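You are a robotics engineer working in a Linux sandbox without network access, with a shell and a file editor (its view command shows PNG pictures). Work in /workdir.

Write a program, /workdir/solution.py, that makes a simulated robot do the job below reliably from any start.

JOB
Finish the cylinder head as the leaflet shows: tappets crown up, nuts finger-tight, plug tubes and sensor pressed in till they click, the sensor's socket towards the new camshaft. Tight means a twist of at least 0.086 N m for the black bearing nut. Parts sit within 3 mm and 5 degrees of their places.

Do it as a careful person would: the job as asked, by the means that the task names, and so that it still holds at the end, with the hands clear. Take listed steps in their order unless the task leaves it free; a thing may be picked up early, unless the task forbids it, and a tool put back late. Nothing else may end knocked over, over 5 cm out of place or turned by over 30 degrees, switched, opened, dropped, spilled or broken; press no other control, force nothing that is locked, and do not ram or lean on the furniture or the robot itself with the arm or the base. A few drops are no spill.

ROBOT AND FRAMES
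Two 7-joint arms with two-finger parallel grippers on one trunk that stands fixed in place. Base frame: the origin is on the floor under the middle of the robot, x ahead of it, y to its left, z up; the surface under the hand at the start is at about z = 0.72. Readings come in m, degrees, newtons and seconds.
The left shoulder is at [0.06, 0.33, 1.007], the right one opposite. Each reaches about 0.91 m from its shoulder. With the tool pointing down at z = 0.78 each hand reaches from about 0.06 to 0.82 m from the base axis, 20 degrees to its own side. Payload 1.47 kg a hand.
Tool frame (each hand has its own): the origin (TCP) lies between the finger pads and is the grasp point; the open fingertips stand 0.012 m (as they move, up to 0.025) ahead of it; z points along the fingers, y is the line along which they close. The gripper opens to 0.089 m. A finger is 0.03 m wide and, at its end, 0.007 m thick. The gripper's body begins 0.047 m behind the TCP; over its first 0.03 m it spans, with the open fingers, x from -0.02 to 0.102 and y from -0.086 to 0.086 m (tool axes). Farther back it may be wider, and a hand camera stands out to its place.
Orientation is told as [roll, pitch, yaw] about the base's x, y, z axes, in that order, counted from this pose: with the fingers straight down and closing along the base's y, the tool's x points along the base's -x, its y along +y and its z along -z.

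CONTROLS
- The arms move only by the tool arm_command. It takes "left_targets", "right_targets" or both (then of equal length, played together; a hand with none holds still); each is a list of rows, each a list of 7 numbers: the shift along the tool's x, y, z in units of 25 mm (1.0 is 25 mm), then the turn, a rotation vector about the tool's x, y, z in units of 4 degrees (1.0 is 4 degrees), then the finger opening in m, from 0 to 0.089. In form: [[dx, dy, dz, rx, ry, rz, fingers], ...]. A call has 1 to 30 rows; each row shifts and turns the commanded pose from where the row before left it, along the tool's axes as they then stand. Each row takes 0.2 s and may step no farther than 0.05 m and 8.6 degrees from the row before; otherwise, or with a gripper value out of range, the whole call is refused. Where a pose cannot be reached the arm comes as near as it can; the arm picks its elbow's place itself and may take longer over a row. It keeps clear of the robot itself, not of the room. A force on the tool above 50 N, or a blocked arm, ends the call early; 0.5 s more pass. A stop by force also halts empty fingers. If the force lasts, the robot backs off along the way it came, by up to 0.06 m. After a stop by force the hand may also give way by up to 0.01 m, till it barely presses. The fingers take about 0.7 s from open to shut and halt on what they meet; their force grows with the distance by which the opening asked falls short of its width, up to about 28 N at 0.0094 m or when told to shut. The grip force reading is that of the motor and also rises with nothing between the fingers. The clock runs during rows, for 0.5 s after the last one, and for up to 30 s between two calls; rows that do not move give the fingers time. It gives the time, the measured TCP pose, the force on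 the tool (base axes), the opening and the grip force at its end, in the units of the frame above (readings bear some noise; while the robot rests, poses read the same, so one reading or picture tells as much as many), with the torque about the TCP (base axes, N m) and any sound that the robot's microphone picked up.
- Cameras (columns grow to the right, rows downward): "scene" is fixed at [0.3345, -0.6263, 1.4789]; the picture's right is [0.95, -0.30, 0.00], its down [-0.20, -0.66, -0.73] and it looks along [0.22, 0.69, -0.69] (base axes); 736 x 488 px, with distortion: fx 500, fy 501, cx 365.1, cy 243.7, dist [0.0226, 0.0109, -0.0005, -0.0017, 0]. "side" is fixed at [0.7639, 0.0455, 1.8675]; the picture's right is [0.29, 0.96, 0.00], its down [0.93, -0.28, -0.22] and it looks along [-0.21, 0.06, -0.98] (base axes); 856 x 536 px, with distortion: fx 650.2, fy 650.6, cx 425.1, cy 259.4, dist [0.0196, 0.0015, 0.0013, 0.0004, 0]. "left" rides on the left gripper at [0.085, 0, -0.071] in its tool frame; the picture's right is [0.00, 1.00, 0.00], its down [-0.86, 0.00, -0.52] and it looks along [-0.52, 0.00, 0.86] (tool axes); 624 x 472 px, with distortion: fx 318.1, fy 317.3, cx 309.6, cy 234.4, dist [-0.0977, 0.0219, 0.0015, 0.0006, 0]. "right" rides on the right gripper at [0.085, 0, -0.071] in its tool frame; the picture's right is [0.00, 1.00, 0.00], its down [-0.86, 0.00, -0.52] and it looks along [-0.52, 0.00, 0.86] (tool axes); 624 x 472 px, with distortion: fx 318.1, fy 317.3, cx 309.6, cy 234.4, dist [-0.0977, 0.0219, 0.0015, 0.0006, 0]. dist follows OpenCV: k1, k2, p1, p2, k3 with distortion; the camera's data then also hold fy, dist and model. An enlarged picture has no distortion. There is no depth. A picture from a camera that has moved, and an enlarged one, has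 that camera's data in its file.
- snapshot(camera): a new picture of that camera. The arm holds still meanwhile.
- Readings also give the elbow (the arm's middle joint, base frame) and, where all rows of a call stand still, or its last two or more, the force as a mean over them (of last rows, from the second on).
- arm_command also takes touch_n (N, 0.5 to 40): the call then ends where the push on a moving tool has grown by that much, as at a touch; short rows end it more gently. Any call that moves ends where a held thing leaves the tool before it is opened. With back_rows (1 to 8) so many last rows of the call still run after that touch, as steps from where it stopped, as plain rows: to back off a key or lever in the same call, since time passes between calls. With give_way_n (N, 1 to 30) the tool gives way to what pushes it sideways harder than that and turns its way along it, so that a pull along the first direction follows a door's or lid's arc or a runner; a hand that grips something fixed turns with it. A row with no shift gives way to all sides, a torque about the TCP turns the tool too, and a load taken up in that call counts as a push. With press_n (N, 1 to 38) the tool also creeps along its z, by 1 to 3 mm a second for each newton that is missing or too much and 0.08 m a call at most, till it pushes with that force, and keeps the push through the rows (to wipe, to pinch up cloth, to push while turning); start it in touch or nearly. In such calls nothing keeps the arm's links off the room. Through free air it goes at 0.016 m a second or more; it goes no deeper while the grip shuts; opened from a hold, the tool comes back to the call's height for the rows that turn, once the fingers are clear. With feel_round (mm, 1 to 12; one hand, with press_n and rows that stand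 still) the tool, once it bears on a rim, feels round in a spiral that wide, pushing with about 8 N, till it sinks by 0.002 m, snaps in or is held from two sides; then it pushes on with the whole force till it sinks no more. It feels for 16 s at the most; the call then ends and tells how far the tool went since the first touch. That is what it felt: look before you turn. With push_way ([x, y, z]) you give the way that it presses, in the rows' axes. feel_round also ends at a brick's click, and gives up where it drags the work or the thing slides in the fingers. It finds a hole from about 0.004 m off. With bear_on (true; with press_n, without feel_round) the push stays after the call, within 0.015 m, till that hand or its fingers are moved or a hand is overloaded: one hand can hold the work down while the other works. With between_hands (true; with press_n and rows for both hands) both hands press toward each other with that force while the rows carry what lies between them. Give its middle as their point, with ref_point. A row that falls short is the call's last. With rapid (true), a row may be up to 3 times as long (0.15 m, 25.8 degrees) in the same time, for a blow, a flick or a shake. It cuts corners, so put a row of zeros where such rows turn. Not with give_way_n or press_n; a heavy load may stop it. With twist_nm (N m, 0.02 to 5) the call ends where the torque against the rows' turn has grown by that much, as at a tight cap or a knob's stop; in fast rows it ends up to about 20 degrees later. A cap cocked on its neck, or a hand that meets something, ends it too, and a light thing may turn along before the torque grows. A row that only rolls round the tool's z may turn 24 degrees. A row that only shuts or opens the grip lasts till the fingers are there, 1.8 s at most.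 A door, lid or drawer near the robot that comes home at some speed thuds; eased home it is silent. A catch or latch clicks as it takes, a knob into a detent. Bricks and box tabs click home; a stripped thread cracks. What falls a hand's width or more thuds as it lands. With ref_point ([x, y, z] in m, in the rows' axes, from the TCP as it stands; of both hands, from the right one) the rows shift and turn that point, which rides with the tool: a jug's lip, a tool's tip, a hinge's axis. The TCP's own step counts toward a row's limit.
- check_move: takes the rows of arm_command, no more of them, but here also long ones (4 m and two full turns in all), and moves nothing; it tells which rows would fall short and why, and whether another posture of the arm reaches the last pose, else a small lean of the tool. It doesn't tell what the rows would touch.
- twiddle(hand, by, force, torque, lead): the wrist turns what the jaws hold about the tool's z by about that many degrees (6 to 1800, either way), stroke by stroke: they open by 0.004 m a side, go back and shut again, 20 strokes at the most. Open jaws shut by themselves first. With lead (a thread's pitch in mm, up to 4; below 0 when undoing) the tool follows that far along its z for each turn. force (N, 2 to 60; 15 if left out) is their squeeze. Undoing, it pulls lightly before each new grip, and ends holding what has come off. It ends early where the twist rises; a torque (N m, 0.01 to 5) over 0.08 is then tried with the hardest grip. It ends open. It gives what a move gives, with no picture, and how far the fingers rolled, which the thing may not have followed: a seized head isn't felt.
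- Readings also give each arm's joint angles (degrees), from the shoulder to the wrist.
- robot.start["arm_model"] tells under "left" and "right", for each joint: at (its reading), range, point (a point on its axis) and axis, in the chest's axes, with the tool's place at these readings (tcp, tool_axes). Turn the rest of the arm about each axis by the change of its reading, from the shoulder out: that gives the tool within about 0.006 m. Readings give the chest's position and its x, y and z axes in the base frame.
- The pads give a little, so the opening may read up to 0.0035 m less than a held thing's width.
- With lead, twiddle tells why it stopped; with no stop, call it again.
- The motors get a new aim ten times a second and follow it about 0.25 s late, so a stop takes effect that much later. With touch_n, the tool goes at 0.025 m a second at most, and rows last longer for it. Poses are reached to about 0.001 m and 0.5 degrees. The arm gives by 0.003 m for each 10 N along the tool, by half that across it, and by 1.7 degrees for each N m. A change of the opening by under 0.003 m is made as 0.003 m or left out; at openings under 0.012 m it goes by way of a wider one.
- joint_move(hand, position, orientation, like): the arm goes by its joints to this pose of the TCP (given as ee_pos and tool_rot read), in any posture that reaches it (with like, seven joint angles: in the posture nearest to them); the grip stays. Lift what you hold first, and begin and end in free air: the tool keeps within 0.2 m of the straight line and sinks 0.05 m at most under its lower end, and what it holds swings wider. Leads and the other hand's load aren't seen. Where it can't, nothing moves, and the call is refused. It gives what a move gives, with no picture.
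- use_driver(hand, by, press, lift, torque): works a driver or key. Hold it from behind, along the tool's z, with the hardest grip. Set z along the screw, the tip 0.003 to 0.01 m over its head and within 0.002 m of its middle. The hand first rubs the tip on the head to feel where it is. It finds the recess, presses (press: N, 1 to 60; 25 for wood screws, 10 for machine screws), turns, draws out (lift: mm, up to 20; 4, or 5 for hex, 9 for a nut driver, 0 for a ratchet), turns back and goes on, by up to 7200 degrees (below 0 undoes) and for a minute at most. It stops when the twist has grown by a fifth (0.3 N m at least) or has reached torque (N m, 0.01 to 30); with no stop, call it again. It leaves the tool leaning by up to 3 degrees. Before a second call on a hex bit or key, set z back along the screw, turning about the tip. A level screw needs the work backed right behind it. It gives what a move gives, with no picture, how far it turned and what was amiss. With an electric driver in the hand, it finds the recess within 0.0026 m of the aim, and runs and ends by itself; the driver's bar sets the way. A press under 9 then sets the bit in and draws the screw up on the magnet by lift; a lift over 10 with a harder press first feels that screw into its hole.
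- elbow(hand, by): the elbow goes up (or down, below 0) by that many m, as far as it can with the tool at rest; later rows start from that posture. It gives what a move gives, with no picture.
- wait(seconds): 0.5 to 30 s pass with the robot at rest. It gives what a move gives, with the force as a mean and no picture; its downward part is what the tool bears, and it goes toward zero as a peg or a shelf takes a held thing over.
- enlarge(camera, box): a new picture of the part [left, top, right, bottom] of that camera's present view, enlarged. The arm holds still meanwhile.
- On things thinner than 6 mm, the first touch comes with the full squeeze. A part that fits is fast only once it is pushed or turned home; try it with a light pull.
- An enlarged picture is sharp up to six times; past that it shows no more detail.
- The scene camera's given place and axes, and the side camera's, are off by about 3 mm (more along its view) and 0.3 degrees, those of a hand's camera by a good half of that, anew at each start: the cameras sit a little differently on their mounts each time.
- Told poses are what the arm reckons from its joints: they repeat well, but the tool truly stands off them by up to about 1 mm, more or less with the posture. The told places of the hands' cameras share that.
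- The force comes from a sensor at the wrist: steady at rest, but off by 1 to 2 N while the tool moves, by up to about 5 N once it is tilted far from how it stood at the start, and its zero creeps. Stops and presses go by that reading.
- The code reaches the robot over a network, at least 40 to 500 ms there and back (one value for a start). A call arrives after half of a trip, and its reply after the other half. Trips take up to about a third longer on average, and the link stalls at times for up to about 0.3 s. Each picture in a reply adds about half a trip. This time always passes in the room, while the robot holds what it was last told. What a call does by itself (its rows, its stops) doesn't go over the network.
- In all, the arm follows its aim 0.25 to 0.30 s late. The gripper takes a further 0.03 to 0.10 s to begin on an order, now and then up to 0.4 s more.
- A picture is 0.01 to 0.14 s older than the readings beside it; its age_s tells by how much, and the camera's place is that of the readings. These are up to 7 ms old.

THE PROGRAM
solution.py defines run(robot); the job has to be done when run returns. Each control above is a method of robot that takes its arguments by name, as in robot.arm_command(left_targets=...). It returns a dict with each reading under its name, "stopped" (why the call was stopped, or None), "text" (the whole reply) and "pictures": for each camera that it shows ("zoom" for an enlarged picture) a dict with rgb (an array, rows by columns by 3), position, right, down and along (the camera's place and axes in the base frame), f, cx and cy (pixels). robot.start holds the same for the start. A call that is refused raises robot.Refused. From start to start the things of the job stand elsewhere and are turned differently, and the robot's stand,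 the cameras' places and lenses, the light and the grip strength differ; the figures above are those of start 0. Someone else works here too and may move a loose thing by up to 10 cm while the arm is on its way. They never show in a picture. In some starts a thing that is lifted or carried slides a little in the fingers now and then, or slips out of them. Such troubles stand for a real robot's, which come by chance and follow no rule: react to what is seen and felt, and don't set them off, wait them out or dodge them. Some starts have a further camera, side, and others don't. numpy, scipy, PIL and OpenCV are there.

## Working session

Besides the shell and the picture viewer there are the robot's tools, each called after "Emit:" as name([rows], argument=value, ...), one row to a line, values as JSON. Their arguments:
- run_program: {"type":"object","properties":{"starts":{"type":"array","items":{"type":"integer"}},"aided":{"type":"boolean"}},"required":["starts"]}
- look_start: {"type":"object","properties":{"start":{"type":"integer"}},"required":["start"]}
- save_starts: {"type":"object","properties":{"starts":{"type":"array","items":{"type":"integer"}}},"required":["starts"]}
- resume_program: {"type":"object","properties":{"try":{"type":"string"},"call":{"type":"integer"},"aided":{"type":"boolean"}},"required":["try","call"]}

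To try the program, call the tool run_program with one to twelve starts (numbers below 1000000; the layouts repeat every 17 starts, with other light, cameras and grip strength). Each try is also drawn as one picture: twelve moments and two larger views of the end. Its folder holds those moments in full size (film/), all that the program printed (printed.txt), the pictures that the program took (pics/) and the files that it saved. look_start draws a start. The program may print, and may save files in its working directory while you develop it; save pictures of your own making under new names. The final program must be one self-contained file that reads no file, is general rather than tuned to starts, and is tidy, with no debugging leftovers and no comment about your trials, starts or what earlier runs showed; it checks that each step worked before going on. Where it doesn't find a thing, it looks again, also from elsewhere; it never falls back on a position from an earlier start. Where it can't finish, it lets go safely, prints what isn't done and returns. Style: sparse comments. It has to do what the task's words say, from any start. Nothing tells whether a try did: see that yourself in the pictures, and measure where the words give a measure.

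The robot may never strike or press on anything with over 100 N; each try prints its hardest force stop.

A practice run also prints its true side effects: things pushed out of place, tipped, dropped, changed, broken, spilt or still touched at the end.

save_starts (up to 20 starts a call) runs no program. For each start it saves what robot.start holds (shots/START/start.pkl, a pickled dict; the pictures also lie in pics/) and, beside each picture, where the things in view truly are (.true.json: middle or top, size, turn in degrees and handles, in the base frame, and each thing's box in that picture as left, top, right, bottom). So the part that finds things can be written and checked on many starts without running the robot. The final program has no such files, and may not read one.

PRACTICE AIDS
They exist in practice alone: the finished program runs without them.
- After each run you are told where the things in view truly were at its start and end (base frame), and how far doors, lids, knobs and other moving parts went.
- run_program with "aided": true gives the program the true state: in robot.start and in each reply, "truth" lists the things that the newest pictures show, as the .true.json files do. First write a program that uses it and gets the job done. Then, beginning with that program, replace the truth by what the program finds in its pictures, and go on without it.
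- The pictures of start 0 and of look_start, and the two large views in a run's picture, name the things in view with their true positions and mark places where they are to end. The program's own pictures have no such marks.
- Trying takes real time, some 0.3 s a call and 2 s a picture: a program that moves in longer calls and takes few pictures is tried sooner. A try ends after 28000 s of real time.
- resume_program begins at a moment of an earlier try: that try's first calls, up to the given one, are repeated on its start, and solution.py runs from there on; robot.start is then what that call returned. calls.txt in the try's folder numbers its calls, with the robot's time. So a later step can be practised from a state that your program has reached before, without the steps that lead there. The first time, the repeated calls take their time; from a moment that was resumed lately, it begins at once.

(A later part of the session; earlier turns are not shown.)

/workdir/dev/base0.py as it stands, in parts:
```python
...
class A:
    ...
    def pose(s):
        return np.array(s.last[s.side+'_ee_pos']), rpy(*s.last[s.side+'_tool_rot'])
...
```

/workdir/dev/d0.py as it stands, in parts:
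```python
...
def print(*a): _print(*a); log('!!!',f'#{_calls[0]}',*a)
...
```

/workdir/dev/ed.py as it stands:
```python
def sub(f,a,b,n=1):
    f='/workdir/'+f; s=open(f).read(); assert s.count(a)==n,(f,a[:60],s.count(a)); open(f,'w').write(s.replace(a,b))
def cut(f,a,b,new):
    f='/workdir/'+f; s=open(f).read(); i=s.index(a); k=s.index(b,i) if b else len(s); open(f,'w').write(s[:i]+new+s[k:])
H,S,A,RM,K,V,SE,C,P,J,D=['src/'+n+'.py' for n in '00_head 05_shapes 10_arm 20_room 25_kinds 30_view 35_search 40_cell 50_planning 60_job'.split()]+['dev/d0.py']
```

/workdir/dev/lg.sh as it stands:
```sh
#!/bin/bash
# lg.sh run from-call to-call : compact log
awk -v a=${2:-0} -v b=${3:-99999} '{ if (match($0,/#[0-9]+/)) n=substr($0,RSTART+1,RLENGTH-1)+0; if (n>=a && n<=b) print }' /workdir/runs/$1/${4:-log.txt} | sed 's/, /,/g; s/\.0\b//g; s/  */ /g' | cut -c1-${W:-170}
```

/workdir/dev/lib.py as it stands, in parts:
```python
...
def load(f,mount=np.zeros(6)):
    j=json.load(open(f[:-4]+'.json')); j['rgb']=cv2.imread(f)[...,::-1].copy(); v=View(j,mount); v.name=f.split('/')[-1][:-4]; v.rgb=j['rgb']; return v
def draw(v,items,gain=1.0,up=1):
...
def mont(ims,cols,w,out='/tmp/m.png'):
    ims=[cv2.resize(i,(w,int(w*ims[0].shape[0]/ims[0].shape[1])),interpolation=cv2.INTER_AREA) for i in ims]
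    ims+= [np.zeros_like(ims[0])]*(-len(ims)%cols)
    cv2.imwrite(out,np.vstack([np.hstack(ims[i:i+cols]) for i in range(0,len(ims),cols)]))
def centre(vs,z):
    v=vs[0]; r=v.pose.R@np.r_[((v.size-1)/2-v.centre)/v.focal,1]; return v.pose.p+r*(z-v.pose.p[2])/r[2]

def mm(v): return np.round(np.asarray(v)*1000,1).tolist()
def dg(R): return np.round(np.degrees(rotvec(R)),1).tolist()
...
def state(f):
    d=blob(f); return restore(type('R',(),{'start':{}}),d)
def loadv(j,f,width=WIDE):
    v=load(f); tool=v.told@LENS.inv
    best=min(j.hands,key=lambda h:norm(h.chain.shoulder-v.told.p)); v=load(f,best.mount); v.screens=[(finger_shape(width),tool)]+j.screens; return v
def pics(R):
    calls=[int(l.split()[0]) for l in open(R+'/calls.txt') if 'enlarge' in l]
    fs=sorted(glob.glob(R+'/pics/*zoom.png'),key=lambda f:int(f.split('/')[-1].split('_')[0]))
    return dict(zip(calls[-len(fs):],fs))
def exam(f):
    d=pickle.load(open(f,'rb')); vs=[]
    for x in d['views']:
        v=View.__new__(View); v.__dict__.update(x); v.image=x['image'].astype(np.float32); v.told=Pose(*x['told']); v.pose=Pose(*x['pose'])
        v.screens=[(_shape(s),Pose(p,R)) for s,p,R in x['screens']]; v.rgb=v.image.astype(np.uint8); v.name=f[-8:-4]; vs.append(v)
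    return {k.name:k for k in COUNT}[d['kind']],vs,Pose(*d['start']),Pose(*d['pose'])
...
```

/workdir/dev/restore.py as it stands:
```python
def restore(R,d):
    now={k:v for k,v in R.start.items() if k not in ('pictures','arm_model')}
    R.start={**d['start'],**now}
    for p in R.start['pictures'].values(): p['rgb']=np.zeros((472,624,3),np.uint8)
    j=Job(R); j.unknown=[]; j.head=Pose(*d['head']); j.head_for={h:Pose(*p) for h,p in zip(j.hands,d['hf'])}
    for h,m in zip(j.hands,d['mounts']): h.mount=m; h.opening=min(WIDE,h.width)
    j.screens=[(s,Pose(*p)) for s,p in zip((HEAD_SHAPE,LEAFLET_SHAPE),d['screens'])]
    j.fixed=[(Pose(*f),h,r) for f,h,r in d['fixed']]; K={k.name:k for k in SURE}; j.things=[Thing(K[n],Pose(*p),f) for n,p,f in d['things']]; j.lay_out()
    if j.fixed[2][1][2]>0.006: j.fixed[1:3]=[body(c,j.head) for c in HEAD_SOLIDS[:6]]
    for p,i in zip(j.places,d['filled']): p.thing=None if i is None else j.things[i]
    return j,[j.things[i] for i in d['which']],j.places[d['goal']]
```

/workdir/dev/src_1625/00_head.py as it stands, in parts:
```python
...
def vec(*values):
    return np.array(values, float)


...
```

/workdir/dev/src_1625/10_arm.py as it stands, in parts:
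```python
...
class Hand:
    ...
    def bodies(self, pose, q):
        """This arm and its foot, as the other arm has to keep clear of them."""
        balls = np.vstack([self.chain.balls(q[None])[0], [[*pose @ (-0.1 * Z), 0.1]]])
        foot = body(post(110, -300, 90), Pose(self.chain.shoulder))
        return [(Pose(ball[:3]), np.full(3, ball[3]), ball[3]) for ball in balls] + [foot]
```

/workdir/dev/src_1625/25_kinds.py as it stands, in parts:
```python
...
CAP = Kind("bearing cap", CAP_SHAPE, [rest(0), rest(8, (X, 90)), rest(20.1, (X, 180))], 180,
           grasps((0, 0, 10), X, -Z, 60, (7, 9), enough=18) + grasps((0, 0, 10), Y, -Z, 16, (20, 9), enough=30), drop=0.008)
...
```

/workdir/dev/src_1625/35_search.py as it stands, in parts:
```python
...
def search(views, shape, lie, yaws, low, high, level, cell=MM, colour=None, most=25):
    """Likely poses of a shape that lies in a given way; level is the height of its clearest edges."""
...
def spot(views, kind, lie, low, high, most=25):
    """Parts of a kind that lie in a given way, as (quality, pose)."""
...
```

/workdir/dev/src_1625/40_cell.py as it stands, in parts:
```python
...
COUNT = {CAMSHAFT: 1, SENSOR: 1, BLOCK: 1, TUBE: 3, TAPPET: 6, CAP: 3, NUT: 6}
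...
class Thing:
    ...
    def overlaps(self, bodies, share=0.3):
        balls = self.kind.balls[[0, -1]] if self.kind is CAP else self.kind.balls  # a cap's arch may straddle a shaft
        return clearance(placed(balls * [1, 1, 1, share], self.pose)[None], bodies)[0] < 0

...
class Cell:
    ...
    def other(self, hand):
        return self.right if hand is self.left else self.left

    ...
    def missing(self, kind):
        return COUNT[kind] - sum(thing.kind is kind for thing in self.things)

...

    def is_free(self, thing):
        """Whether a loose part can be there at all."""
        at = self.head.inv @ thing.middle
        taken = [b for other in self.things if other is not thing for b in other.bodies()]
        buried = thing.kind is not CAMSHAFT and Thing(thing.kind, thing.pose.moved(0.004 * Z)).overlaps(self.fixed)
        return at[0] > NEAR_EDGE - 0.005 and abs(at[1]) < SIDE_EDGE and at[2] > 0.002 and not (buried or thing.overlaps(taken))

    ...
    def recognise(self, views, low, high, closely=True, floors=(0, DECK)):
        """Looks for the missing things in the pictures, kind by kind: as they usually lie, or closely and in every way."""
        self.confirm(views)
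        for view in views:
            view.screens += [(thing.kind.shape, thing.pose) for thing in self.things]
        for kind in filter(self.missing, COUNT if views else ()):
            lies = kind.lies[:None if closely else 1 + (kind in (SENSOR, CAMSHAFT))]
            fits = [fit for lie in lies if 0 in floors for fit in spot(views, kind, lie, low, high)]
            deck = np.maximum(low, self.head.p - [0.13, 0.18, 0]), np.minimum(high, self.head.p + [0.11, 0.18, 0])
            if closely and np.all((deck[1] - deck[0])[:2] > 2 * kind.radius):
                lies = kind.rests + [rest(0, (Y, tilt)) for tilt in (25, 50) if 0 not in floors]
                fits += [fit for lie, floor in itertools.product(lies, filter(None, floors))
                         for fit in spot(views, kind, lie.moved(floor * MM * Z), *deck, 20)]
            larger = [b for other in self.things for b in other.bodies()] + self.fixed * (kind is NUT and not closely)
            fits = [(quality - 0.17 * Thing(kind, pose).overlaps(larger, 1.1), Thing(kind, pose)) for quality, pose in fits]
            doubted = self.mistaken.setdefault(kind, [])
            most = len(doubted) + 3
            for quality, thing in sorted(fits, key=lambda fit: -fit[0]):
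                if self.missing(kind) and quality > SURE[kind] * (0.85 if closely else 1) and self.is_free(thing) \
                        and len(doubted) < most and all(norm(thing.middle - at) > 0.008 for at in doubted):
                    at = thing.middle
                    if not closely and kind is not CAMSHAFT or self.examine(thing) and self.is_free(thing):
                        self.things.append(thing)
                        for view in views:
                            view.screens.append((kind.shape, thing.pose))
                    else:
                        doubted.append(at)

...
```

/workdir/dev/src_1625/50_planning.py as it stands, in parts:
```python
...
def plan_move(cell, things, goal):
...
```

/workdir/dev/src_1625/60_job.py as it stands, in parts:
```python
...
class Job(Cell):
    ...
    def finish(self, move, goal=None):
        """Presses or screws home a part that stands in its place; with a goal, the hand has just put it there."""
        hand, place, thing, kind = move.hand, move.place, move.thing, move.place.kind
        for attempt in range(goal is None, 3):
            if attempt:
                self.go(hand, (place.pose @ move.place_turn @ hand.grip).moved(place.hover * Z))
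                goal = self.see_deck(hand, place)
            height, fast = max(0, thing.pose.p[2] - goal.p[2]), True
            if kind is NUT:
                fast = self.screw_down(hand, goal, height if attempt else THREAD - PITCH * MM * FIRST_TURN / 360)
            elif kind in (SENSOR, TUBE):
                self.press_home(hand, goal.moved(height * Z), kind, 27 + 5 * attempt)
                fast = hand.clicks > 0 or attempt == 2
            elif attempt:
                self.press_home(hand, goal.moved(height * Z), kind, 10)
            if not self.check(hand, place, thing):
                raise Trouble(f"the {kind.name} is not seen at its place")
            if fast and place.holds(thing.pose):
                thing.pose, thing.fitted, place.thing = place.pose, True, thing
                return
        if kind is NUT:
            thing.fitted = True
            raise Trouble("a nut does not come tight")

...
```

Emit:
run_program(starts=[94,96,97,98,99,100])

```text
start 94: the program ran to its end; ended at 3158 s after 1127 calls; force stops 1, the hardest at 50 N; side effects: none; picture: runs/041_start94/film.png
truly, at the start (base frame, m): bucket tappet middle [0.318, 0.13, 0.732], turned 180.0 degrees; bucket tappet middle [0.72, 0.146, 0.732], turned 86.0 degrees; bucket tappet middle [0.441, 0.045, 0.732], turned -176.0 degrees; bucket tappet middle [0.517, 0.364, 0.732], turned -24.0 degrees; bucket tappet middle [0.772, 0.342, 0.732], turned -131.0 degrees; bucket tappet middle [0.658, 0.34, 0.732], turned 126.0 degrees; inlet camshaft middle [0.377, 0.061, 0.75], turned -90.0 degrees; bearing cap middle [0.428, -0.443, 0.73], turned 126.0 degrees; bearing cap middle [0.526, -0.233, 0.73], turned 72.0 degrees; bearing cap middle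 [0.429, -0.282, 0.73], turned 20.0 degrees; black bearing nut middle [0.565, -0.284, 0.725], turned -62.0 degrees; black bearing nut middle [0.588, -0.167, 0.725], turned 73.0 degrees; plug tube middle [0.822, 0.138, 0.733], turned 54.0 degrees; black bearing nut middle [0.479, -0.35, 0.725], turned -150.0 degrees; black bearing nut middle [0.38, -0.264, 0.725], turned -165.0 degrees; plug tube middle [0.474, 0.286, 0.733], turned 2.0 degrees
truly, at the end (base frame, m): bucket tappet middle [0.498, -0.057, 0.788], turned -56.0 degrees; bucket tappet middle [0.498, -0.011, 0.788], turned 154.0 degrees; bucket tappet middle [0.498, 0.153, 0.788], turned 105.0 degrees; bucket tappet middle [0.498, 0.025, 0.788], turned 147.0 degrees; bucket tappet middle [0.498, 0.107, 0.788], turned 123.0 degrees; bucket tappet middle [0.498, 0.071, 0.788], turned 126.0 degrees; inlet camshaft middle [0.498, 0.061, 0.815], turned -90.0 degrees; bearing cap middle [0.498, 0.13, 0.826], turned -92.0 degrees; bearing cap middle [0.498, -0.033, 0.826], turned 90.0 degrees; bearing cap middle [0.498, 0.049, 0.826], turned 90.0 degrees; black bearing nut middle [0.519, 0.048, 0.841], turned 75.0 degrees; black bearing nut middle [0.519, 0.13, 0.841], turned -166.0 degrees; plug tube middle [0.565, 0.13, 0.808], turned 14.0 degrees; black bearing nut middle [0.477, 0.13, 0.841], turned 15.0 degrees; black bearing nut middle [0.477, 0.048, 0.841], turned 15.0 degrees; plug tube middle [0.565, -0.034, 0.808], turned -151.0 degrees
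Trying again: a tappet slipped out of the fingers.
Trying again: the tappet is not where it was.
Trying again: the tappet is not where it was.
Trying again: the sensor is not where it was.
Trying again: a nut slipped out of the fingers.
Trying again: a plug tube slipped out of the fingers.

start 96: the program ran to its end; ended at 2902 s after 1045 calls; force stops 0; side effects: none; picture: runs/041_start96/film.png
truly, at the start (base frame, m): bucket tappet middle [0.515, 0.314, 0.732], turned -145.0 degrees; bucket tappet middle [0.409, 0.245, 0.732], turned 64.0 degrees; bucket tappet middle [0.821, 0.278, 0.732], turned 31.0 degrees; bucket tappet middle [0.58, 0.307, 0.732], turned -53.0 degrees; bucket tappet middle [0.716, 0.435, 0.732], turned -112.0 degrees; bucket tappet middle [0.339, 0.36, 0.732], turned -65.0 degrees; inlet camshaft middle [0.377, 0.061, 0.75], turned -90.0 degrees; bearing cap middle [0.705, -0.152, 0.73], turned -70.0 degrees; bearing cap middle [0.347, -0.273, 0.73], turned -21.0 degrees; bearing cap middle [0.506, -0.288, 0.73], turned -72.0 degrees; black bearing nut middle [0.565, -0.238, 0.725], turned -103.0 degrees; black bearing nut middle [0.437, -0.254, 0.725], turned 144.0 degrees; plug tube middle [0.482, 0.436, 0.733], turned 98.0 degrees; black bearing nut middle [0.461, -0.181, 0.725], turned 41.0 degrees; black bearing nut middle [0.654, -0.284, 0.725], turned 71.0 degrees; plug tube middle [0.643, 0.308, 0.733], turned -72.0 degrees
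truly, at the end (base frame, m): bucket tappet middle [0.498, -0.011, 0.788], turned 41.0 degrees; bucket tappet middle [0.498, -0.057, 0.788], turned 50.0 degrees; bucket tappet middle [0.498, 0.152, 0.788], turned -90.0 degrees; bucket tappet middle [0.498, 0.025, 0.788], turned 130.0 degrees; bucket tappet middle [0.498, 0.071, 0.788], turned 124.0 degrees; bucket tappet middle [0.498, 0.107, 0.788], turned -166.0 degrees; inlet camshaft middle [0.498, 0.061, 0.815], turned -90.0 degrees; bearing cap middle [0.498, -0.033, 0.826], turned -90.0 degrees; bearing cap middle [0.498, 0.13, 0.826], turned -90.0 degrees; bearing cap middle [0.498, 0.048, 0.826], turned 90.0 degrees; black bearing nut middle [0.477, 0.048, 0.841], turned 75.0 degrees; black bearing nut middle [0.519, 0.048, 0.841], turned -47.0 degrees; plug tube middle [0.565, 0.13, 0.808], turned 32.0 degrees; black bearing nut middle [0.477, -0.034, 0.841], turned -165.0 degrees; black bearing nut middle [0.477, 0.13, 0.841], turned -105.0 degrees; plug tube middle [0.565, -0.034, 0.808], turned 119.0 degrees
Trying again: the fingers did not close well on the plug tube.

start 97: the program ran to its end; ended at 3015 s after 1247 calls; force stops 0; side effects: none; picture: runs/041_start97/film.png
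truly, at the start (base frame, m): bucket tappet middle [0.705, 0.201, 0.732], turned 161.0 degrees; bucket tappet middle [0.626, 0.479, 0.732], turned 59.0 degrees; bucket tappet middle [0.759, 0.26, 0.732], turned -180.0 degrees; bucket tappet middle [0.621, 0.392, 0.732], turned 35.0 degrees; bucket tappet middle [0.674, 0.14, 0.732], turned -117.0 degrees; bucket tappet middle [0.303, 0.355, 0.732], turned -10.0 degrees; inlet camshaft middle [0.327, 0.111, 0.75], turned -90.0 degrees; bearing cap middle [0.608, -0.125, 0.73], turned 63.0 degrees; bearing cap middle [0.392, -0.104, 0.73], turned -61.0 degrees; bearing cap middle [0.699, 0.042, 0.73], turned 45.0 degrees; black bearing nut middle [0.586, -0.285, 0.725], turned 62.0 degrees; black bearing nut middle [0.381, 0.164, 0.725], turned 174.0 degrees; plug tube middle [0.544, 0.375, 0.733], turned 105.0 degrees; black bearing nut middle [0.385, -0.348, 0.725], turned 5.0 degrees; black bearing nut middle [0.381, -0.186, 0.725], turned 141.0 degrees; plug tube middle [0.485, 0.473, 0.733], turned 104.0 degrees
truly, at the end (base frame, m): bucket tappet middle [0.448, 0.039, 0.788], turned -92.0 degrees; bucket tappet middle [0.448, 0.157, 0.788], turned -62.0 degrees; bucket tappet middle [0.448, 0.075, 0.788], turned 4.0 degrees; bucket tappet middle [0.448, 0.121, 0.788], turned 37.0 degrees; bucket tappet middle [0.448, -0.007, 0.788], turned 86.0 degrees; bucket tappet middle [0.448, 0.203, 0.788], turned 51.0 degrees; inlet camshaft middle [0.448, 0.111, 0.815], turned -90.0 degrees; bearing cap middle [0.448, 0.179, 0.826], turned 90.0 degrees; bearing cap middle [0.448, 0.098, 0.826], turned -92.0 degrees; bearing cap middle [0.448, 0.016, 0.826], turned 90.0 degrees; black bearing nut middle [0.469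, 0.18, 0.841], turned -166.0 degrees; black bearing nut middle [0.427, 0.18, 0.841], turned 76.0 degrees; plug tube middle [0.515, 0.016, 0.808], turned 61.0 degrees; black bearing nut middle [0.469, 0.098, 0.841], turned 15.0 degrees; black bearing nut middle [0.427, 0.016, 0.841], turned -44.0 degrees; plug tube middle [0.515, 0.18, 0.808], turned -150.0 degrees
Trying again: the fingers did not close well on the tappet.
Trying again: a tappet slipped out of the fingers.
Trying again: a bearing cap slipped out of the fingers.
Trying again: a nut slipped out of the fingers.
Trying again: the plug tube is not where it was.

start 98: the program ran to its end; ended at 2723 s after 973 calls; force stops 0; side effects: none; picture: runs/041_start98/film.png
truly, at the start (base frame, m): bucket tappet middle [0.546, 0.366, 0.732], turned -134.0 degrees; bucket tappet middle [0.477, 0.311, 0.732], turned -134.0 degrees; bucket tappet middle [0.631, 0.446, 0.732], turned -34.0 degrees; bucket tappet middle [0.56, 0.439, 0.732], turned -40.0 degrees; bucket tappet middle [0.44, 0.228, 0.732], turned 24.0 degrees; bucket tappet middle [0.397, 0.451, 0.732], turned -113.0 degrees; inlet camshaft middle [0.327, 0.182, 0.749], turned -91.0 degrees; bearing cap middle [0.643, -0.154, 0.73], turned -9.0 degrees; bearing cap middle [0.617, -0.299, 0.73], turned -167.0 degrees; bearing cap middle [0.36, -0.317, 0.73], turned -69.0 degrees; black bearing nut middle [0.436, -0.287, 0.725], turned 70.0 degrees; black bearing nut middle [0.392, -0.38, 0.725], turned -139.0 degrees; plug tube middle [0.41, 0.351, 0.733], turned -78.0 degrees; black bearing nut middle [0.426, -0.495, 0.725], turned 23.0 degrees; black bearing nut middle [0.44, -0.331, 0.725], turned 6.0 degrees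; plug tube middle [0.723, 0.189, 0.733], turned 4.0 degrees
truly, at the end (base frame, m): bucket tappet middle [0.448, -0.025, 0.788], turned -132.0 degrees; bucket tappet middle [0.448, -0.061, 0.788], turned -125.0 degrees; bucket tappet middle [0.448, 0.021, 0.788], turned -80.0 degrees; bucket tappet middle [0.448, 0.103, 0.788], turned 125.0 degrees; bucket tappet middle [0.448, -0.107, 0.788], turned 147.0 degrees; bucket tappet middle [0.448, 0.057, 0.788], turned -126.0 degrees; inlet camshaft middle [0.448, 0.011, 0.815], turned -90.0 degrees; bearing cap middle [0.448, -0.084, 0.826], turned 90.0 degrees; bearing cap middle [0.448, -0.001, 0.826], turned -90.0 degrees; bearing cap middle [0.448, 0.08, 0.826], turned -90.0 degrees; black bearing nut middle [0.469, -0.084, 0.841], turned -166.0 degrees; black bearing nut middle [0.469, -0.002, 0.841], turned -45.0 degrees; plug tube middle [0.515, -0.002, 0.808], turned 91.0 degrees; black bearing nut middle [0.469, 0.08, 0.841], turned -167.0 degrees; black bearing nut middle [0.427, -0.002, 0.841], turned -164.0 degrees; plug tube middle [0.515, -0.084, 0.808], turned 44.0 degrees
Trying again: the fingers did not close well on the tappet.

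start 99: the program ran to its end; ended at 4611 s after 1588 calls; force stops 0; side effects: none; picture: runs/041_start99/film.png
truly, at the start (base frame, m): bucket tappet middle [0.666, 0.118, 0.732], turned -134.0 degrees; bucket tappet middle [0.515, 0.359, 0.732], turned 18.0 degrees; bucket tappet middle [0.731, 0.1, 0.732], turned 99.0 degrees; bucket tappet middle [0.403, 0.352, 0.732], turned 169.0 degrees; bucket tappet middle [0.404, 0.288, 0.732], turned 74.0 degrees; bucket tappet middle [0.317, 0.342, 0.732], turned -21.0 degrees; inlet camshaft middle [0.327, 0.061, 0.75], turned -90.0 degrees; bearing cap middle [0.61, -0.349, 0.73], turned -84.0 degrees; bearing cap middle [0.635, 0.005, 0.73], turned -20.0 degrees; bearing cap middle [0.402, -0.231, 0.73], turned -9.0 degrees; black bearing nut middle [0.326, -0.299, 0.725], turned -127.0 degrees; black bearing nut middle [0.537, -0.167, 0.725], turned -96.0 degrees; plug tube middle [0.563, 0.292, 0.733], turned -13.0 degrees; black bearing nut middle [0.382, 0.004, 0.725], turned -89.0 degrees; black bearing nut middle [0.625, -0.16, 0.725], turned 170.0 degrees; plug tube middle [0.492, 0.445, 0.733], turned -153.0 degrees
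truly, at the end (base frame, m): bucket tappet middle [0.448, -0.011, 0.788], turned 36.0 degrees; bucket tappet middle [0.448, 0.071, 0.788], turned -177.0 degrees; bucket tappet middle [0.448, 0.025, 0.788], turned 161.0 degrees; bucket tappet middle [0.448, 0.107, 0.788], turned 12.0 degrees; bucket tappet middle [0.449, -0.057, 0.788], turned 135.0 degrees; bucket tappet middle [0.448, 0.153, 0.788], turned 175.0 degrees; inlet camshaft middle [0.448, 0.061, 0.815], turned -90.0 degrees; bearing cap middle [0.47, -0.232, 0.73], turned 180.0 degrees; bearing cap middle [0.448, 0.048, 0.826], turned 90.0 degrees; bearing cap middle [0.448, -0.034, 0.826], turned 90.0 degrees; black bearing nut middle [0.427, 0.048, 0.841], turned 75.0 degrees; black bearing nut middle [0.427, -0.034, 0.841], turned 75.0 degrees; plug tube middle [0.515, -0.034, 0.808], turned -150.0 degrees; black bearing nut middle [0.427, 0.13, 0.841], turned 90.0 degrees; black bearing nut middle [0.469, 0.13, 0.841], turned -150.0 degrees; plug tube middle [0.515, 0.048, 0.808], turned 2.0 degrees
Trying again: a tappet slipped out of the fingers.
Trying again: the fingers did not close well on the tappet.
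Trying again: a sensor slipped out of the fingers.
Trying again: the wooden block is not where it was.
Trying again: a sensor slipped out of the fingers.
Trying again: a camshaft slipped out of the fingers.
Trying again: a bearing cap slipped out of the fingers.
Looking from elsewhere: the right arm was stopped on its way.
Trying again: a bearing cap slipped out of the fingers.
Trying again: a bearing cap slipped out of the fingers.
Trying again: the fingers met something at the nut.
Trying again: a nut slipped out of the fingers.
Trying again: the plug tube is not where it was.
Trying again: a plug tube slipped out of the fingers.
Stopped: not every part is seen in its place at the end. Not done: 1 x bearing cap

start 100: the program ran to its end; ended at 3008 s after 1116 calls; force stops 0; side effects: none; picture: runs/041_start100/film.png
truly, at the start (base frame, m): bucket tappet middle [0.399, 0.366, 0.732], turned -170.0 degrees; bucket tappet middle [0.694, -0.046, 0.732], turned 43.0 degrees; bucket tappet middle [0.795, 0.103, 0.732], turned 36.0 degrees; bucket tappet middle [0.637, 0.078, 0.732], turned -169.0 degrees; bucket tappet middle [0.349, 0.166, 0.732], turned -150.0 degrees; bucket tappet middle [0.622, 0.208, 0.732], turned 5.0 degrees; inlet camshaft middle [0.327, -0.089, 0.75], turned -90.0 degrees; bearing cap middle [0.672, -0.144, 0.73], turned -159.0 degrees; bearing cap middle [0.682, -0.281, 0.73], turned -180.0 degrees; bearing cap middle [0.428, -0.466, 0.73], turned -95.0 degrees; black bearing nut middle [0.32, -0.279, 0.725], turned 165.0 degrees; black bearing nut middle [0.389, -0.063, 0.725], turned 50.0 degrees; plug tube middle [0.294, 0.157, 0.733], turned 83.0 degrees; black bearing nut middle [0.316, -0.458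, 0.725], turned -123.0 degrees; black bearing nut middle [0.538, -0.303, 0.725], turned 76.0 degrees; plug tube middle [0.48, 0.195, 0.733], turned 63.0 degrees
truly, at the end (base frame, m): bucket tappet middle [0.448, -0.079, 0.788], turned 75.0 degrees; bucket tappet middle [0.448, 0.003, 0.788], turned -161.0 degrees; bucket tappet middle [0.448, -0.043, 0.788], turned -14.0 degrees; bucket tappet middle [0.448, -0.207, 0.788], turned -123.0 degrees; bucket tappet middle [0.448, -0.161, 0.788], turned -29.0 degrees; bucket tappet middle [0.448, -0.125, 0.788], turned 25.0 degrees; inlet camshaft middle [0.448, -0.089, 0.815], turned -90.0 degrees; bearing cap middle [0.448, -0.184, 0.826], turned -90.0 degrees; bearing cap middle [0.448, -0.102, 0.826], turned -90.0 degrees; bearing cap middle [0.448, -0.019, 0.826], turned -90.0 degrees; black bearing nut middle [0.427, -0.102, 0.841], turned -44.0 degrees; black bearing nut middle [0.469, -0.02, 0.841], turned -103.0 degrees; plug tube middle [0.515, -0.02, 0.808], turned 119.0 degrees; black bearing nut middle [0.427, -0.02, 0.841], turned 15.0 degrees; black bearing nut middle [0.427, -0.184, 0.841], turned -103.0 degrees; plug tube middle [0.515, -0.102, 0.808], turned 135.0 degrees
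Trying again: a tappet slipped out of the fingers.
Trying again: a bearing cap slipped out of the fingers.
```

```bash
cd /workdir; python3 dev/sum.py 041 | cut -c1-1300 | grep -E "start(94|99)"
```

```text
041_start94 <aft z1.0> 0rf 1l 2l 3lf 4l {#213 a tappet slipped}<pet z1.0> 4l 5l {#259 the tappet is not where it was.}<pet z1.0> 5l {#272 the tappet is not where it was.}<pet z1.0> 5l 6rv {#318 the sensor is not where it was.}<sor z-0.05> 6rv 6rv<sor z0.0> 6rv 6rf 7r 8r 9r 10rf 11r[thud/crack #607] {#608 a nut slipped}<nut z1.0> 11r 12r 13l 14r 15r 16l 17rv {#897 a plug tube slipped}<ube z0.02> 17rv 17l 18lv 18l 19lv 19l {END 1127 T2224}
041_start99 <aft z1.0> 0r 1l 2l 3l {#173 a tappet slipped}<pet z1.0> 3l 4l {#221 the fingers did not close well on the tappet.}<pet z1.0> 4lf 5rf 6lv {#319 a sensor slipped}<sor z-0.03> 6rv {#359 the wooden block is not where it was.}<sor z-0.03> 6rv 6r {#428 a sensor slipped}<sor z0.0> 6rv 6rv 6rf 7r {#526 a camshaft slipped}<aft z0.98> 7l 8r {#585 a bearing cap slipped} {#586 Looking from elsewhere: the right arm was stopped on its way.}<cap z1.0> 8r {#604 a bearing cap slipped}<cap z1.0> 8r 9r {#653 a bearing cap slipped}xxx<cap z0.51>x<cap z0.05>xxxxx<cap z0.03>xx 9rx<cap z1.0><cap z0.11>xx<cap z0.09>xxx {SKIP a bearing cap was not found} 11r 12r {#996 the fingers met something at the nut.}<cap z-0.98>x<nut z-0.97>x<nut z1.0> 12l {#1071 a nut slipped}<nut z1.0> 12l 13l 14r 15l 16rv 16r 17rv 17l 18lv 18l 19lv {#1492 the plug tube is not where it was.}<ube z0.02> 19lv {#1507 a plug tube slipped}<ube z0.02> 19lv 19l {#1586 Stopped: not every part is seen in its place at the end. Not done: 1 x bearing cap} {END 1588 T3508}
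```

```bash
cd /workdir; W=165 dev/lg.sh 041_start99 640 900 | grep -v -E "carry|see_deck|seen \[\]" | head -36; W=170 dev/lg.sh 041_start99 649 655 trace.txt
```

```text
 #642 sits q=0.80 [0.4,0.5,-0.3] [0.3,0.3,-0.2]
#642 BEARING CAP 9 right cost 2.7 from [610.2,-350.4,730] grasp [0,0,25] [127.3,127.3,0] plan 2s T1217
 #645 pick q=0.78 [0.8,0.2,0] [0,0,-0.4]
 #653 arm_c r 6 p[552.3,-89.2,890.7] r[0,-0.1,-87.9] F[0.2,-0.8,-0.9] M[0.1,0.04,0] w0 e8 the held thing left the tool
!!! #653 Trying again: a bearing cap slipped out of the fingers.
 #661 examine bearing cap False [591.3,-72.8,781.8] moved [2.4,-0.9,-18.2] z [0.11,0.01,0.99] {1: 0.36,0: 0.1,-1: 0.24,0.5: 0.25} 3
 #670 examine bearing cap False [591.1,-68.7,798.1] moved [20.3,25.1,-2] z [-0.12,0.02,0.99] {-1: 0.23,1: 0.53,0: 0.15,0.5: 0.09} 3
 #700 examine bearing cap False [592,167.3,783.5] moved [-3.4,0.5,-16.5] z [-0.03,-0.01,1] {1: 0.44,0: 0.15,-1: 0.19,0.5: 0.42} 3
 #706 examine bearing cap True [587.1,167.4,790.6] moved [-8.4,-8.3,-9.4] z [-0.86,-0.04,0.51] {1: 0.46,0: 0.16,-1: 0.23,0.5: 0.47} 3
 #714 examine bearing cap False [592.5,165.5,781.7] moved [-2.5,28.6,-18.4] z [-0.11,0.01,0.99] {-1: 0.25,1: 0.44,0: 0.2,-0.5: 0.22,0.5: 0.37} 3
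 #725 examine bearing cap True [444.6,-32.7,792.7] moved [-9.6,24.9,-56.2] z [0,1,0.05] {0: 0.72,1: 0.19,-1: 0.26,-0.5: 0.15,0.5: 0.15} 3
 #731 examine bearing cap False [424.4,5.8,799.1] moved [-18,-16,-54.6] z [-0.96,0,0.29] {0: 0.29,1: 0.3,-1: 0.13,0.5: 0.35,-0.5: 0.24} 3
 #737 examine bearing cap False [400.6,42.4,789.7] moved [-53.2,20.9,-58.7] z [-0.99,-0,0.14] {-0.5: 0.23,1: 0.32,0: 0.35,-1: 0.14,0.5: 0.17} 3
 #749 examine bearing cap False [424.1,10.2,792.1] moved [-18.2,-21.9,-62.1] z [-0.97,-0,-0.24] {0: 0.39,1: 0.31,-1: 0.16,0.5: 0.27} 3
 #755 examine bearing cap False [586.3,86.9,790.9] moved [-3.7,-0.5,-9.2] z [-0.87,0,0.49] {-1: 0.28,1: 0.29,0: 0.19,0.5: 0.38} 3
 #761 examine bearing cap False [590.7,88.8,804.7] moved [15.1,2.9,-29.1] z [-0.09,0.05,0.99] {0: 0.24,1: 0.41,-1: 0.3,-0.5: 0.26} 3
 #769 examine bearing cap True [442.7,127.6,788.9] moved [-11.3,-22.4,-55.9] z [0.02,-1,0.03] {0: 0.56,1: 0.2,-1: 0.29,0.5: 0.15,-0.5: 0.24} 3
 #776 examine bearing cap False [593.4,167.6,782.3] moved [26.9,-3.9,-96.7] z [-0.13,-0.05,0.99] {-1: 0.27,1: 0.42,0: 0.17} 3
 #783 examine bearing cap False [590.9,164.4,805.5] moved [20.9,9.9,-57.7] z [-0.1,0,0.99] {1: 0.41,0: 0.3,-1: 0.28,-0.5: 0.35} 3
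#783 BEARING CAP 9 right cost 5.9 from [634.9,4.1,730] grasp [0,8,31] [127.3,127.3,0] plan 1s T1766
 #789 pick q=0.83 [0.2,0.6,0] [0,0,0.4]
 #797 grip q=0.76 q0=0.76 max=0.76 tool: [-0.6,-0,-0.6] [-0,0.3,-0] w60
 #801 lower [0.3,0.1,0.7] [0.3,-0.2,-0.5] True
 #806 sits q=0.76 [0.2,0.2,-0.2] [0.3,0.1,-0.1]
 #835 examine bearing cap False [592.1,167.4,783.7] moved [-2.7,0.5,-16.3] z [-0.04,-0.02,1] {1: 0.44,0: 0.31,-1: 0.2,0.5: 0.39} 3
 #841 examine bearing cap True [592.1,167.6,783.5] moved [-3,-8.4,-16.5] z [-0.05,-0.04,1] {1: 0.46,0: 0.18,-1: 0.28,0.5: 0.08} 3
 #850 examine bearing cap True [453.5,-97.4,775.2] moved [15.5,23.9,45.2] z [-0,0.99,0.11] {1: 0.29,0: 0.52,-1: 0.29,0.5: 0.37} 3
 #884 examine bearing cap False [589.6,-72.6,782.5] moved [-12.2,27.1,-15.5] z [0.25,0,0.97] {0: 0.2,1: 0.46,-1: 0.34,0.5: 0.23} 3
 #890 examine bearing cap False [590.1,-72.1,785.5] moved [-18.2,-5.3,-14.6] z [-1,-0,-0.07] {-1: 0.29,1: 0.38,0: 0.4,0.5: 0.3,-0.5: 0.38} 3
 #896 examine bearing cap True [548.9,-92.6,729.6] moved [-24.2,27.7,-0.4] z [-0,1,0.09] {1: 0.34,0: 0.73,-1: 0.3} 3
#649 arm_c r 4 p[610,-349.7,784.9] r[0,0,-84.4] F[0.4,0,-1.6] M[0.01,0.06,0.01] w60 e1 
#650 arm_c r 6 p[608.3,-277.6,786.1] r[0.1,0,-85.4] F[0.3,-0.1,-0.9] M[0.02,0.05,0] w60 e3 
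#651 arm_c r 6 p[596.4,-205.9,799.5] r[0.1,-0.1,-85.9] F[0.4,-0.5,-1.5] M[0.08,0.06,0] w60 e4 
#652 arm_c r 6 p[574.3,-138.5,862] r[-0.1,-0.1,-86.8] F[0.2,-0.2,-1.5] M[0.01,0.04,0.01] w60 e6 
#653 arm_c r 6 p[552.3,-89.2,890.7] r[0,-0.1,-87.9] F[0.2,-0.8,-0.9] M[0.1,0.04,0] w0 e8 the held thing left the tool
#654 joint r p[542.2,-148.5,990.1] r[0,16.8,-99.9] F[0.8,0.8,-0.4] M[-0.05,0.1,0.04] w0 e7 
```

```bash
cd /workdir/dev; cat > a.py <<'E'
from lib import *
R='../runs/041_start99'; ps=pics(R)
j,th,goal=state(R+'/state0642.pkl'); print(mm(j.head.p))
ks=[k for k in sorted(ps) if 653<k<700]; print([(k,mm(centre([load(ps[k])],.72))[:2]) for k in ks])
ims=[draw(loadv(j,ps[k]),[],1.2) for k in (ks[0],ks[4])]+[cv2.imread(R+f'/e{n:04d}.jpg') for n in (894,895,896,850)]
mont(ims,3,520)
E
rm -f /tmp/m.png; python3 a.py
```

```text
Traceback (most recent call last):
  File "/workdir/dev/a.py", line 3, in <module>
    j,th,goal=state(R+'/state0642.pkl'); print(mm(j.head.p))
              ~~~~~^^^^^^^^^^^^^^^^^^^^
  File "/workdir/dev/lib.py", line 36, in state
    d=blob(f); return restore(type('R',(),{'start':{}}),d)
  File "/workdir/dev/lib.py", line 29, in blob
    d=pickle.load(open(f,'rb')); d['start']['pictures']={}
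                  ~~~~^^^^^^^^
FileNotFoundError: [Errno 2] No such file or directory: '../runs/041_start99/state0642.pkl'
```

View /tmp/m.png

```text
The path /tmp/m.png does not exist. Please provide a valid path.
```

```bash
cd /workdir/dev; sed -i "s#state(R+'/state0642.pkl')#state([s for s in sorted(glob.glob(R+'/state*')) if int(s[-8:-4])<650][-1])#" a.py; python3 a.py
```

```text
[515.2, 47.5, 720.0]
[(655, [554.7, -78.6]), (657, [589.5, -67.0]), (659, [535.8, -62.3]), (661, [624.5, -18.9]), (663, [531.6, -74.2]), (665, [567.2, -92.5]), (667, [571.8, -28.5]), (670, [680.3, -106.6]), (676, [369.8, 408.0]), (679, [712.1, 412.4]), (682, [712.2, 58.5]), (687, [711.0, -329.4]), (689, [401.6, -310.9]), (694, [421.8, 56.7]), (696, [599.8, 171.5]), (698, [548.5, 170.0])]
```

View /tmp/m.png

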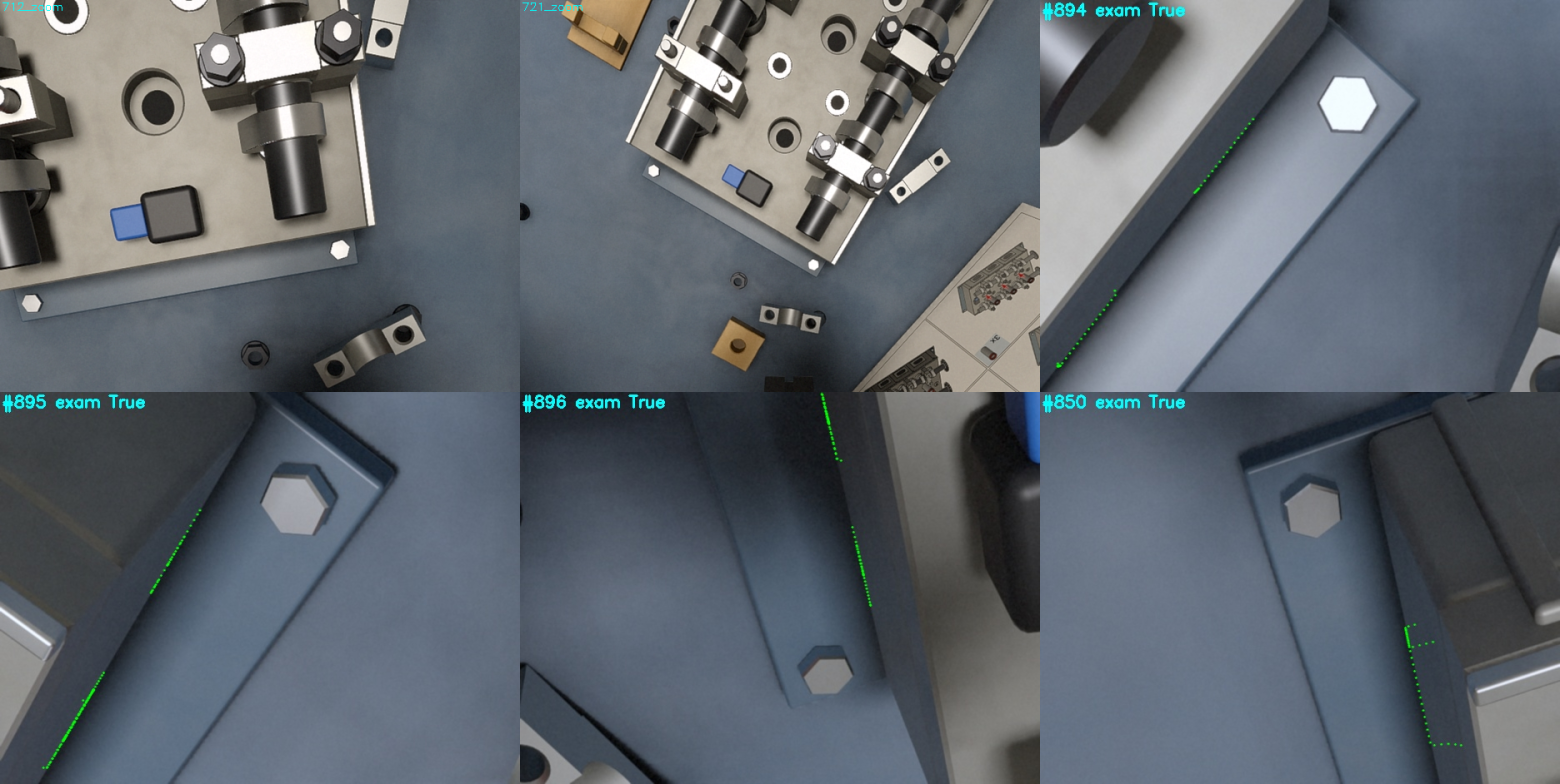

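```bash
cd /workdir/dev; cat > a.py <<'E'
from lib import *
R='../runs/041_start99'; ps=pics(R)
j,th,goal=state([s for s in sorted(glob.glob(R+'/state*')) if int(s[-8:-4])<650][-1])
j.things=[t for t in j.things if not(t.kind is CAP and t.pose.p[1]<-0.3)]
print({k.name:round(k.radius*1000) for k in COUNT})
for ks,c,r in (([663],vec(.552,-.089,.73),.173),([676,679,682,687,689,694],vec(.6,-.15,.73),.1)):
    vs=[loadv(j,ps[k]) for k in ks]
    for v in vs: v.screens+=[(t.kind.shape,t.pose) for t in j.things]
    fits=[f for lie in CAP.lies for f in spot(vs,CAP,lie,c-r,c+r)]
    for q,p in sorted(fits,key=lambda f:-f[0])[:5]:
        t=Thing(CAP,p); print(round(q,2),mm(t.middle),p.R[:,2],j.is_free(t),t.overlaps([b for o in j.things for b in o.bodies()],1.1))
    print()
E
python3 a.py; cd ..; W=165 dev/lg.sh 041_start99 990 1080 | grep -v -E "carry|see_deck|seen \[\]|pick q|grip q" | head -14; grep -n "stopped on its way\|above 50\|50 N" runs/041_start9[49]/{log,trace}.txt | cut -c1-220
```

```text
{'camshaft': 154, 'sensor': 25, 'block': 29, 'plug tube': 35, 'tappet': 18, 'bearing cap': 33, 'nut': 10}
0.71 [599.9, -172.6, 730.1] [ 0. -0. -1.] False True
0.51 [600.2, -172.1, 730.0] [0. 0. 1.] False True
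0.39 [600.3, -173.2, 728.0] [-0.38  0.93  0.  ] False True
0.35 [578.8, -208.7, 728.0] [-1.    0.02  0.  ] False True
0.33 [586.9, -199.8, 730.0] [0. 0. 1.] True True

0.7 [597.7, -168.4, 730.1] [ 0. -0. -1.] False True
0.5 [598.0, -168.4, 730.0] [0. 0. 1.] False True
0.45 [585.4, -200.1, 730.0] [0. 0. 1.] True True
0.38 [574.4, -121.0, 730.0] [0. 0. 1.] True False
0.37 [606.9, -140.1, 730.0] [0. 0. 1.] False True

!!! #996 Trying again: the fingers met something at the nut.
 #1004 examine bearing cap True [601.8,-169.9,736.7] moved [2.7,1.3,6.6] z [0.2,0.08,-0.98] {-1: 0.8,1: 0.21,0: 0.18,-0.5: 0.14} 3
 #1004 seen [('ng cap',[601.8,-169.9,736.7],-1)]
 #1013 examine nut False [595.3,-95.1,785.1] moved [-10.5,-18.5,-12] z [-0.97,-0.05,0.25] {0: 0.4,1: 0.21,-1: 0.21,0.5: 0.29,-0.5: 0.31} 3
 #1019 examine nut True [590.4,-34.1,787.9] moved [-15.4,11.6,-9.3] z [-0.22,0.07,-0.97] {0: 0.48,1: 0.43,-1: 0.64,-0.5: 0.44,0.5: 0.44} 3
 #1025 examine nut False [581.4,-108.5,790.2] moved [-18.1,15.3,-5.4] z [-0,-0.79,-0.61] {-1: 0.19,1: 0.16,0: 0.25,-0.5: 0.26,0.5: 0.19} 3
 #1058 examine nut True [627.4,-160.1,725.6] moved [0.7,0.3,0.1] z [-0.02,-0.01,1] {1: 0.57,0: 0.18,-1: 0.3,0.5: 0.38,-0.5: 0.27} 3
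 #1058 seen [('nut',[627.4,-160.1,725.6],1)]
#1058 NUT 12 left cost 4.8 from [319.1,-214.5,725.6] grasp [0,0,28.6] [0,180,0] plan 1s T2454
 #1071 arm_c l 6 p[385.2,-156.9,805.6] r[0,0,141.9] F[1,-0.4,0.6] M[0.1,0.16,-0.03] w0 e-10 the held thing left the tool
!!! #1071 Trying again: a nut slipped out of the fingers.
runs/041_start99/log.txt:133:!!! #586 Looking from elsewhere: the right arm was stopped on its way.
runs/041_start94/trace.txt:846:#981 arm_c l 30 {'touch_n': 27} p[566.6, -34.7, 865.5] r[-0.2, 0.2, -165.1] F[0.1, 1.3, 1.4] M[-0.09, 0.07, -0.03] w11.5 e3   the force on the tool passed its limit at 50 N (the readings ar
```

```bash
cd /workdir; W=250 dev/lg.sh 041_start94 972 985 trace.txt; grep -h "'touch_n': 27" runs/04[01]_start*/trace.txt | sed -E 's/.*F\[([^]]*)\].*/\1/' | awk -F, '{printf "%s ",$3}'; echo; W=200 dev/lg.sh 041_start99 583 588 trace.txt
```

```text
#972 arm_c l 1 p[560.9,-34.6,848] r[-0.2,-0.8,-165.1] F[0.7,0.4,-0.5] M[-0.09,0.09,-0.03] w26.5 e3 
#973 arm_c l 13 {'touch_n': 12} p[561.6,-35.6,832.1] r[-0.1,-0.7,-165.1] F[1.5,-0.3,0.2] M[-0.15,0.01,-0.03] w26 e3 the force on the tool changed by as much as was asked
#974 arm_c l 12 {'touch_n': 15} p[561.3,-35,827.1] r[-0.1,-0.8,-165.1] F[1.5,-0.5,-5.8] M[-0.14,0.02,-0.04] w26 e3 snap the force on the tool changed by as much as was asked
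#975 arm_c l 1 p[561.5,-35,827.3] r[-0.1,-0.7,-165.2] F[1,0.6,-0.1] M[-0.12,0.12,-0.03] w37.3 e3 
#976 arm_c l 8 {'give_way_n': 4} p[561.6,-35,851.4] r[-0.4,-1,-165.2] F[0.5,0.4,-0.2] M[-0.09,0.06,-0.03] w37.3 e3 
#977 arm_c l 5 p[560.9,-35.5,886.4] r[-0.5,-1.1,-165.2] F[0.4,0.8,-0.7] M[-0.15,0.05,-0.03] w37.3 e3 
#978 arm_c l 1 p[561.1,-35.6,886.9] r[-0.5,-1,-165.2] F[0.7,0.7,-0.3] M[-0.13,0.08,-0.03] w12 e3 
#979 arm_c l 2 {'touch_n': 8} p[565,-34.1,876.5] r[0.2,-0.4,-165.2] F[0.5,0.6,0] M[-0.11,0.05,-0.03] w12 e3 
#980 arm_c l 1 p[564.9,-34.3,876.9] r[0.2,0.3,-165.2] F[0.2,0.7,-0.1] M[-0.13,0.02,-0.03] w12 e3 
#981 arm_c l 30 {'touch_n': 27} p[566.6,-34.7,865.5] r[-0.2,0.2,-165.1] F[0.1,1.3,1.4] M[-0.09,0.07,-0.03] w11.5 e3 the force on the tool passed its limit at 50 N (the readings are from 
#982 arm_c l 8 {'give_way_n': 4} p[566.3,-35.1,889.5] r[0,0.3,-165.1] F[0.8,0.5,-0.2] M[-0.1,0.1,-0.03] w11.5 e3 
#983 arm_c l 2 p[566.3,-34.9,905] r[0,0.3,-165.1] F[0.7,0.4,-0.4] M[-0.09,0.09,-0.03] w11.5 e3 
#984 arm_c l 1 p[566.3,-34.9,905.1] r[0,0.3,-165.1] F[0.5,0.4,-0.4] M[-0.08,0.06,-0.03] w69.7 e3 
 1.3  1.4  1.7  1.1  0.9  1.1  1.1  1.0  1.4  -0.5  0.0  0.4  0.9  0.3  2.1  0.8  -0.5  1.5  0.8  1.7  2.9  0.4  0.9  1.7  0.8  0.9  1.6  1.1  -0.2  1.4  2.7  0.7  1.6  0.9  0.2  0.4  1.2  2.0  2.3  2.3  1.6  0.9  1.0  3.1  0.8  1.2  2.2  1.2 
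#583 arm_c r 1 p[401,-230.4,743.3] r[0,0.1,170.7] F[0.7,0,-0.5] M[0,0.11,0.01] w72 e2 
#584 arm_c r 1 p[401.9,-230.8,743.4] r[0,0.1,170.7] F[0.1,0.2,-0.6] M[-0.05,0.05,0.01] w60 e2 
#585 arm_c r 4 p[401.4,-230.7,784] r[0.2,-0.2,170.7] F[0.6,0.1,-0.7] M[-0.01,0.06,0.01] w30.4 e3 the held thing left the tool
#586 joint r p[401.5,-230.7,784] r[0.2,-0.2,170.7] F[0.4,0.1,-0.7] M[-0.01,0.06,0.02] w0 e3 the held thing left the tool
#587 joint r p[343.4,-209.5,919.8] r[0,17,160] F[0.6,0.2,-0.5] M[-0.05,0.06,0.02] w0 e1 
```

```bash
cd /workdir/dev; cat > a.py <<'E'
import glob,re,collections
c=collections.Counter()
for f in glob.glob('../runs/03[789]_*/trace.txt')+glob.glob('../runs/04*/trace.txt'):
    first=None
    for l in open(f):
        if "'touch_n': 15}" in l and 'arm_c' in l: first='snap' in l
        if re.search(r"'touch_n': (27|32|37)}",l): c[first,re.search(r"'touch_n': (\d+)",l)[1],'snap' in l,'limit' in l]+=1; first=None
print(c)
E
python3 a.py; grep -n "^#981" ../runs/041_start94/texts.txt | cut -c1-100; grep -A12 "^#981" ../runs/041_start94/texts.txt | cut -c1-500 | head -14
```

```text
Counter({(True, '27', False, False): 83, (False, '27', True, False): 35, (True, '27', False, True): 1})
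```

```bash
cd /workdir/dev; cat > e_.py <<'E'
from ed import *
sub(J,'kind, 27 + 5 * attempt)','kind, 20 if hand.clicks and not attempt else 27 + 5 * attempt)')
sub(C,'''    def is_free(self, thing):''','''    def rivals(self, kind, without=None):
        """The bodies of the known things, but for the small ones on which a part of this kind may have come to lie."""
        return [b for other in self.things for b in other.bodies()
                if other is not without and (other.fitted or other.kind.radius > 0.7 * min(kind.radius, 0.035))]

    def is_free(self, thing):''')
sub(C,'''        at = self.head.inv @ thing.middle
        taken = [b for other in self.things if other is not thing for b in other.bodies()]
''','''        at, taken = self.head.inv @ thing.middle, self.rivals(thing.kind, thing)
''')
sub(C,'larger = [b for other in self.things for b in other.bodies()] + self.fixed','larger = self.rivals(kind) + self.fixed')
E
python3 e_.py; cat > a.py <<'E'
from lib import *
R='../runs/041_start99'; ps=pics(R)
j,th,goal=state([s for s in sorted(glob.glob(R+'/state*')) if int(s[-8:-4])<650][-1])
j.things=[t for t in j.things if not(t.kind is CAP and t.pose.p[1]<-0.3)]
kind,vs,start,pose=exam(R+'/exam1004.pkl')
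def ex(t): print('exam',t.kind.name,mm(t.middle),t.pose.R[:,2]); t.pose=pose; return True
j.examine=ex
c,r=vec(.552,-.089,.73),.173
j.recognise([loadv(j,ps[663])],c-r,c+r); print([(k.name,j.missing(k)) for k in COUNT])
t=j.things[-1]; t0=time.time()
for n in range(4):
    m=plan_move(j,[t],goal); print(m and (m.hand.side,round(m.cost,1),m.makeshift,m.thing.kind.name,mm(m.place.pose.p),m.place.pose.R[:,2],m.place.drop,mm(m.grasp.p),dg(m.grasp.R)),round(time.time()-t0))
    if not m or m.place is goal: break
    m.thing.pose=m.place.pose@m.place_turn
E
python3 a.py
```

```text
exam bearing cap [599.9, -172.6, 730.1] [ 0. -0. -1.]
[('camshaft', 0), ('sensor', 0), ('block', 0), ('plug tube', 0), ('tappet', 0), ('bearing cap', 0), ('nut', 0)]
('right', np.float64(25.0), False, 'bearing cap', [510.1, -322.5, 728.0], array([ 0., -1.,  0.]), 0.008, [0.0, -9.7, -14.8], [-23.5, -23.5, -87.8]) 22
('right', np.float64(8.9), False, 'bearing cap', [450.1, -232.4, 720.0], array([0., 0., 1.]), 0, [0.0, 19.3, 27.5], [110.4, 110.4, -29.6]) 38
('right', np.float64(2.0), False, 'bearing cap', [448.2, 47.6, 816.0], array([0., 0., 1.]), 0.0, [0.0, 0.0, 25.0], [127.3, 127.3, 0.0]) 38
```

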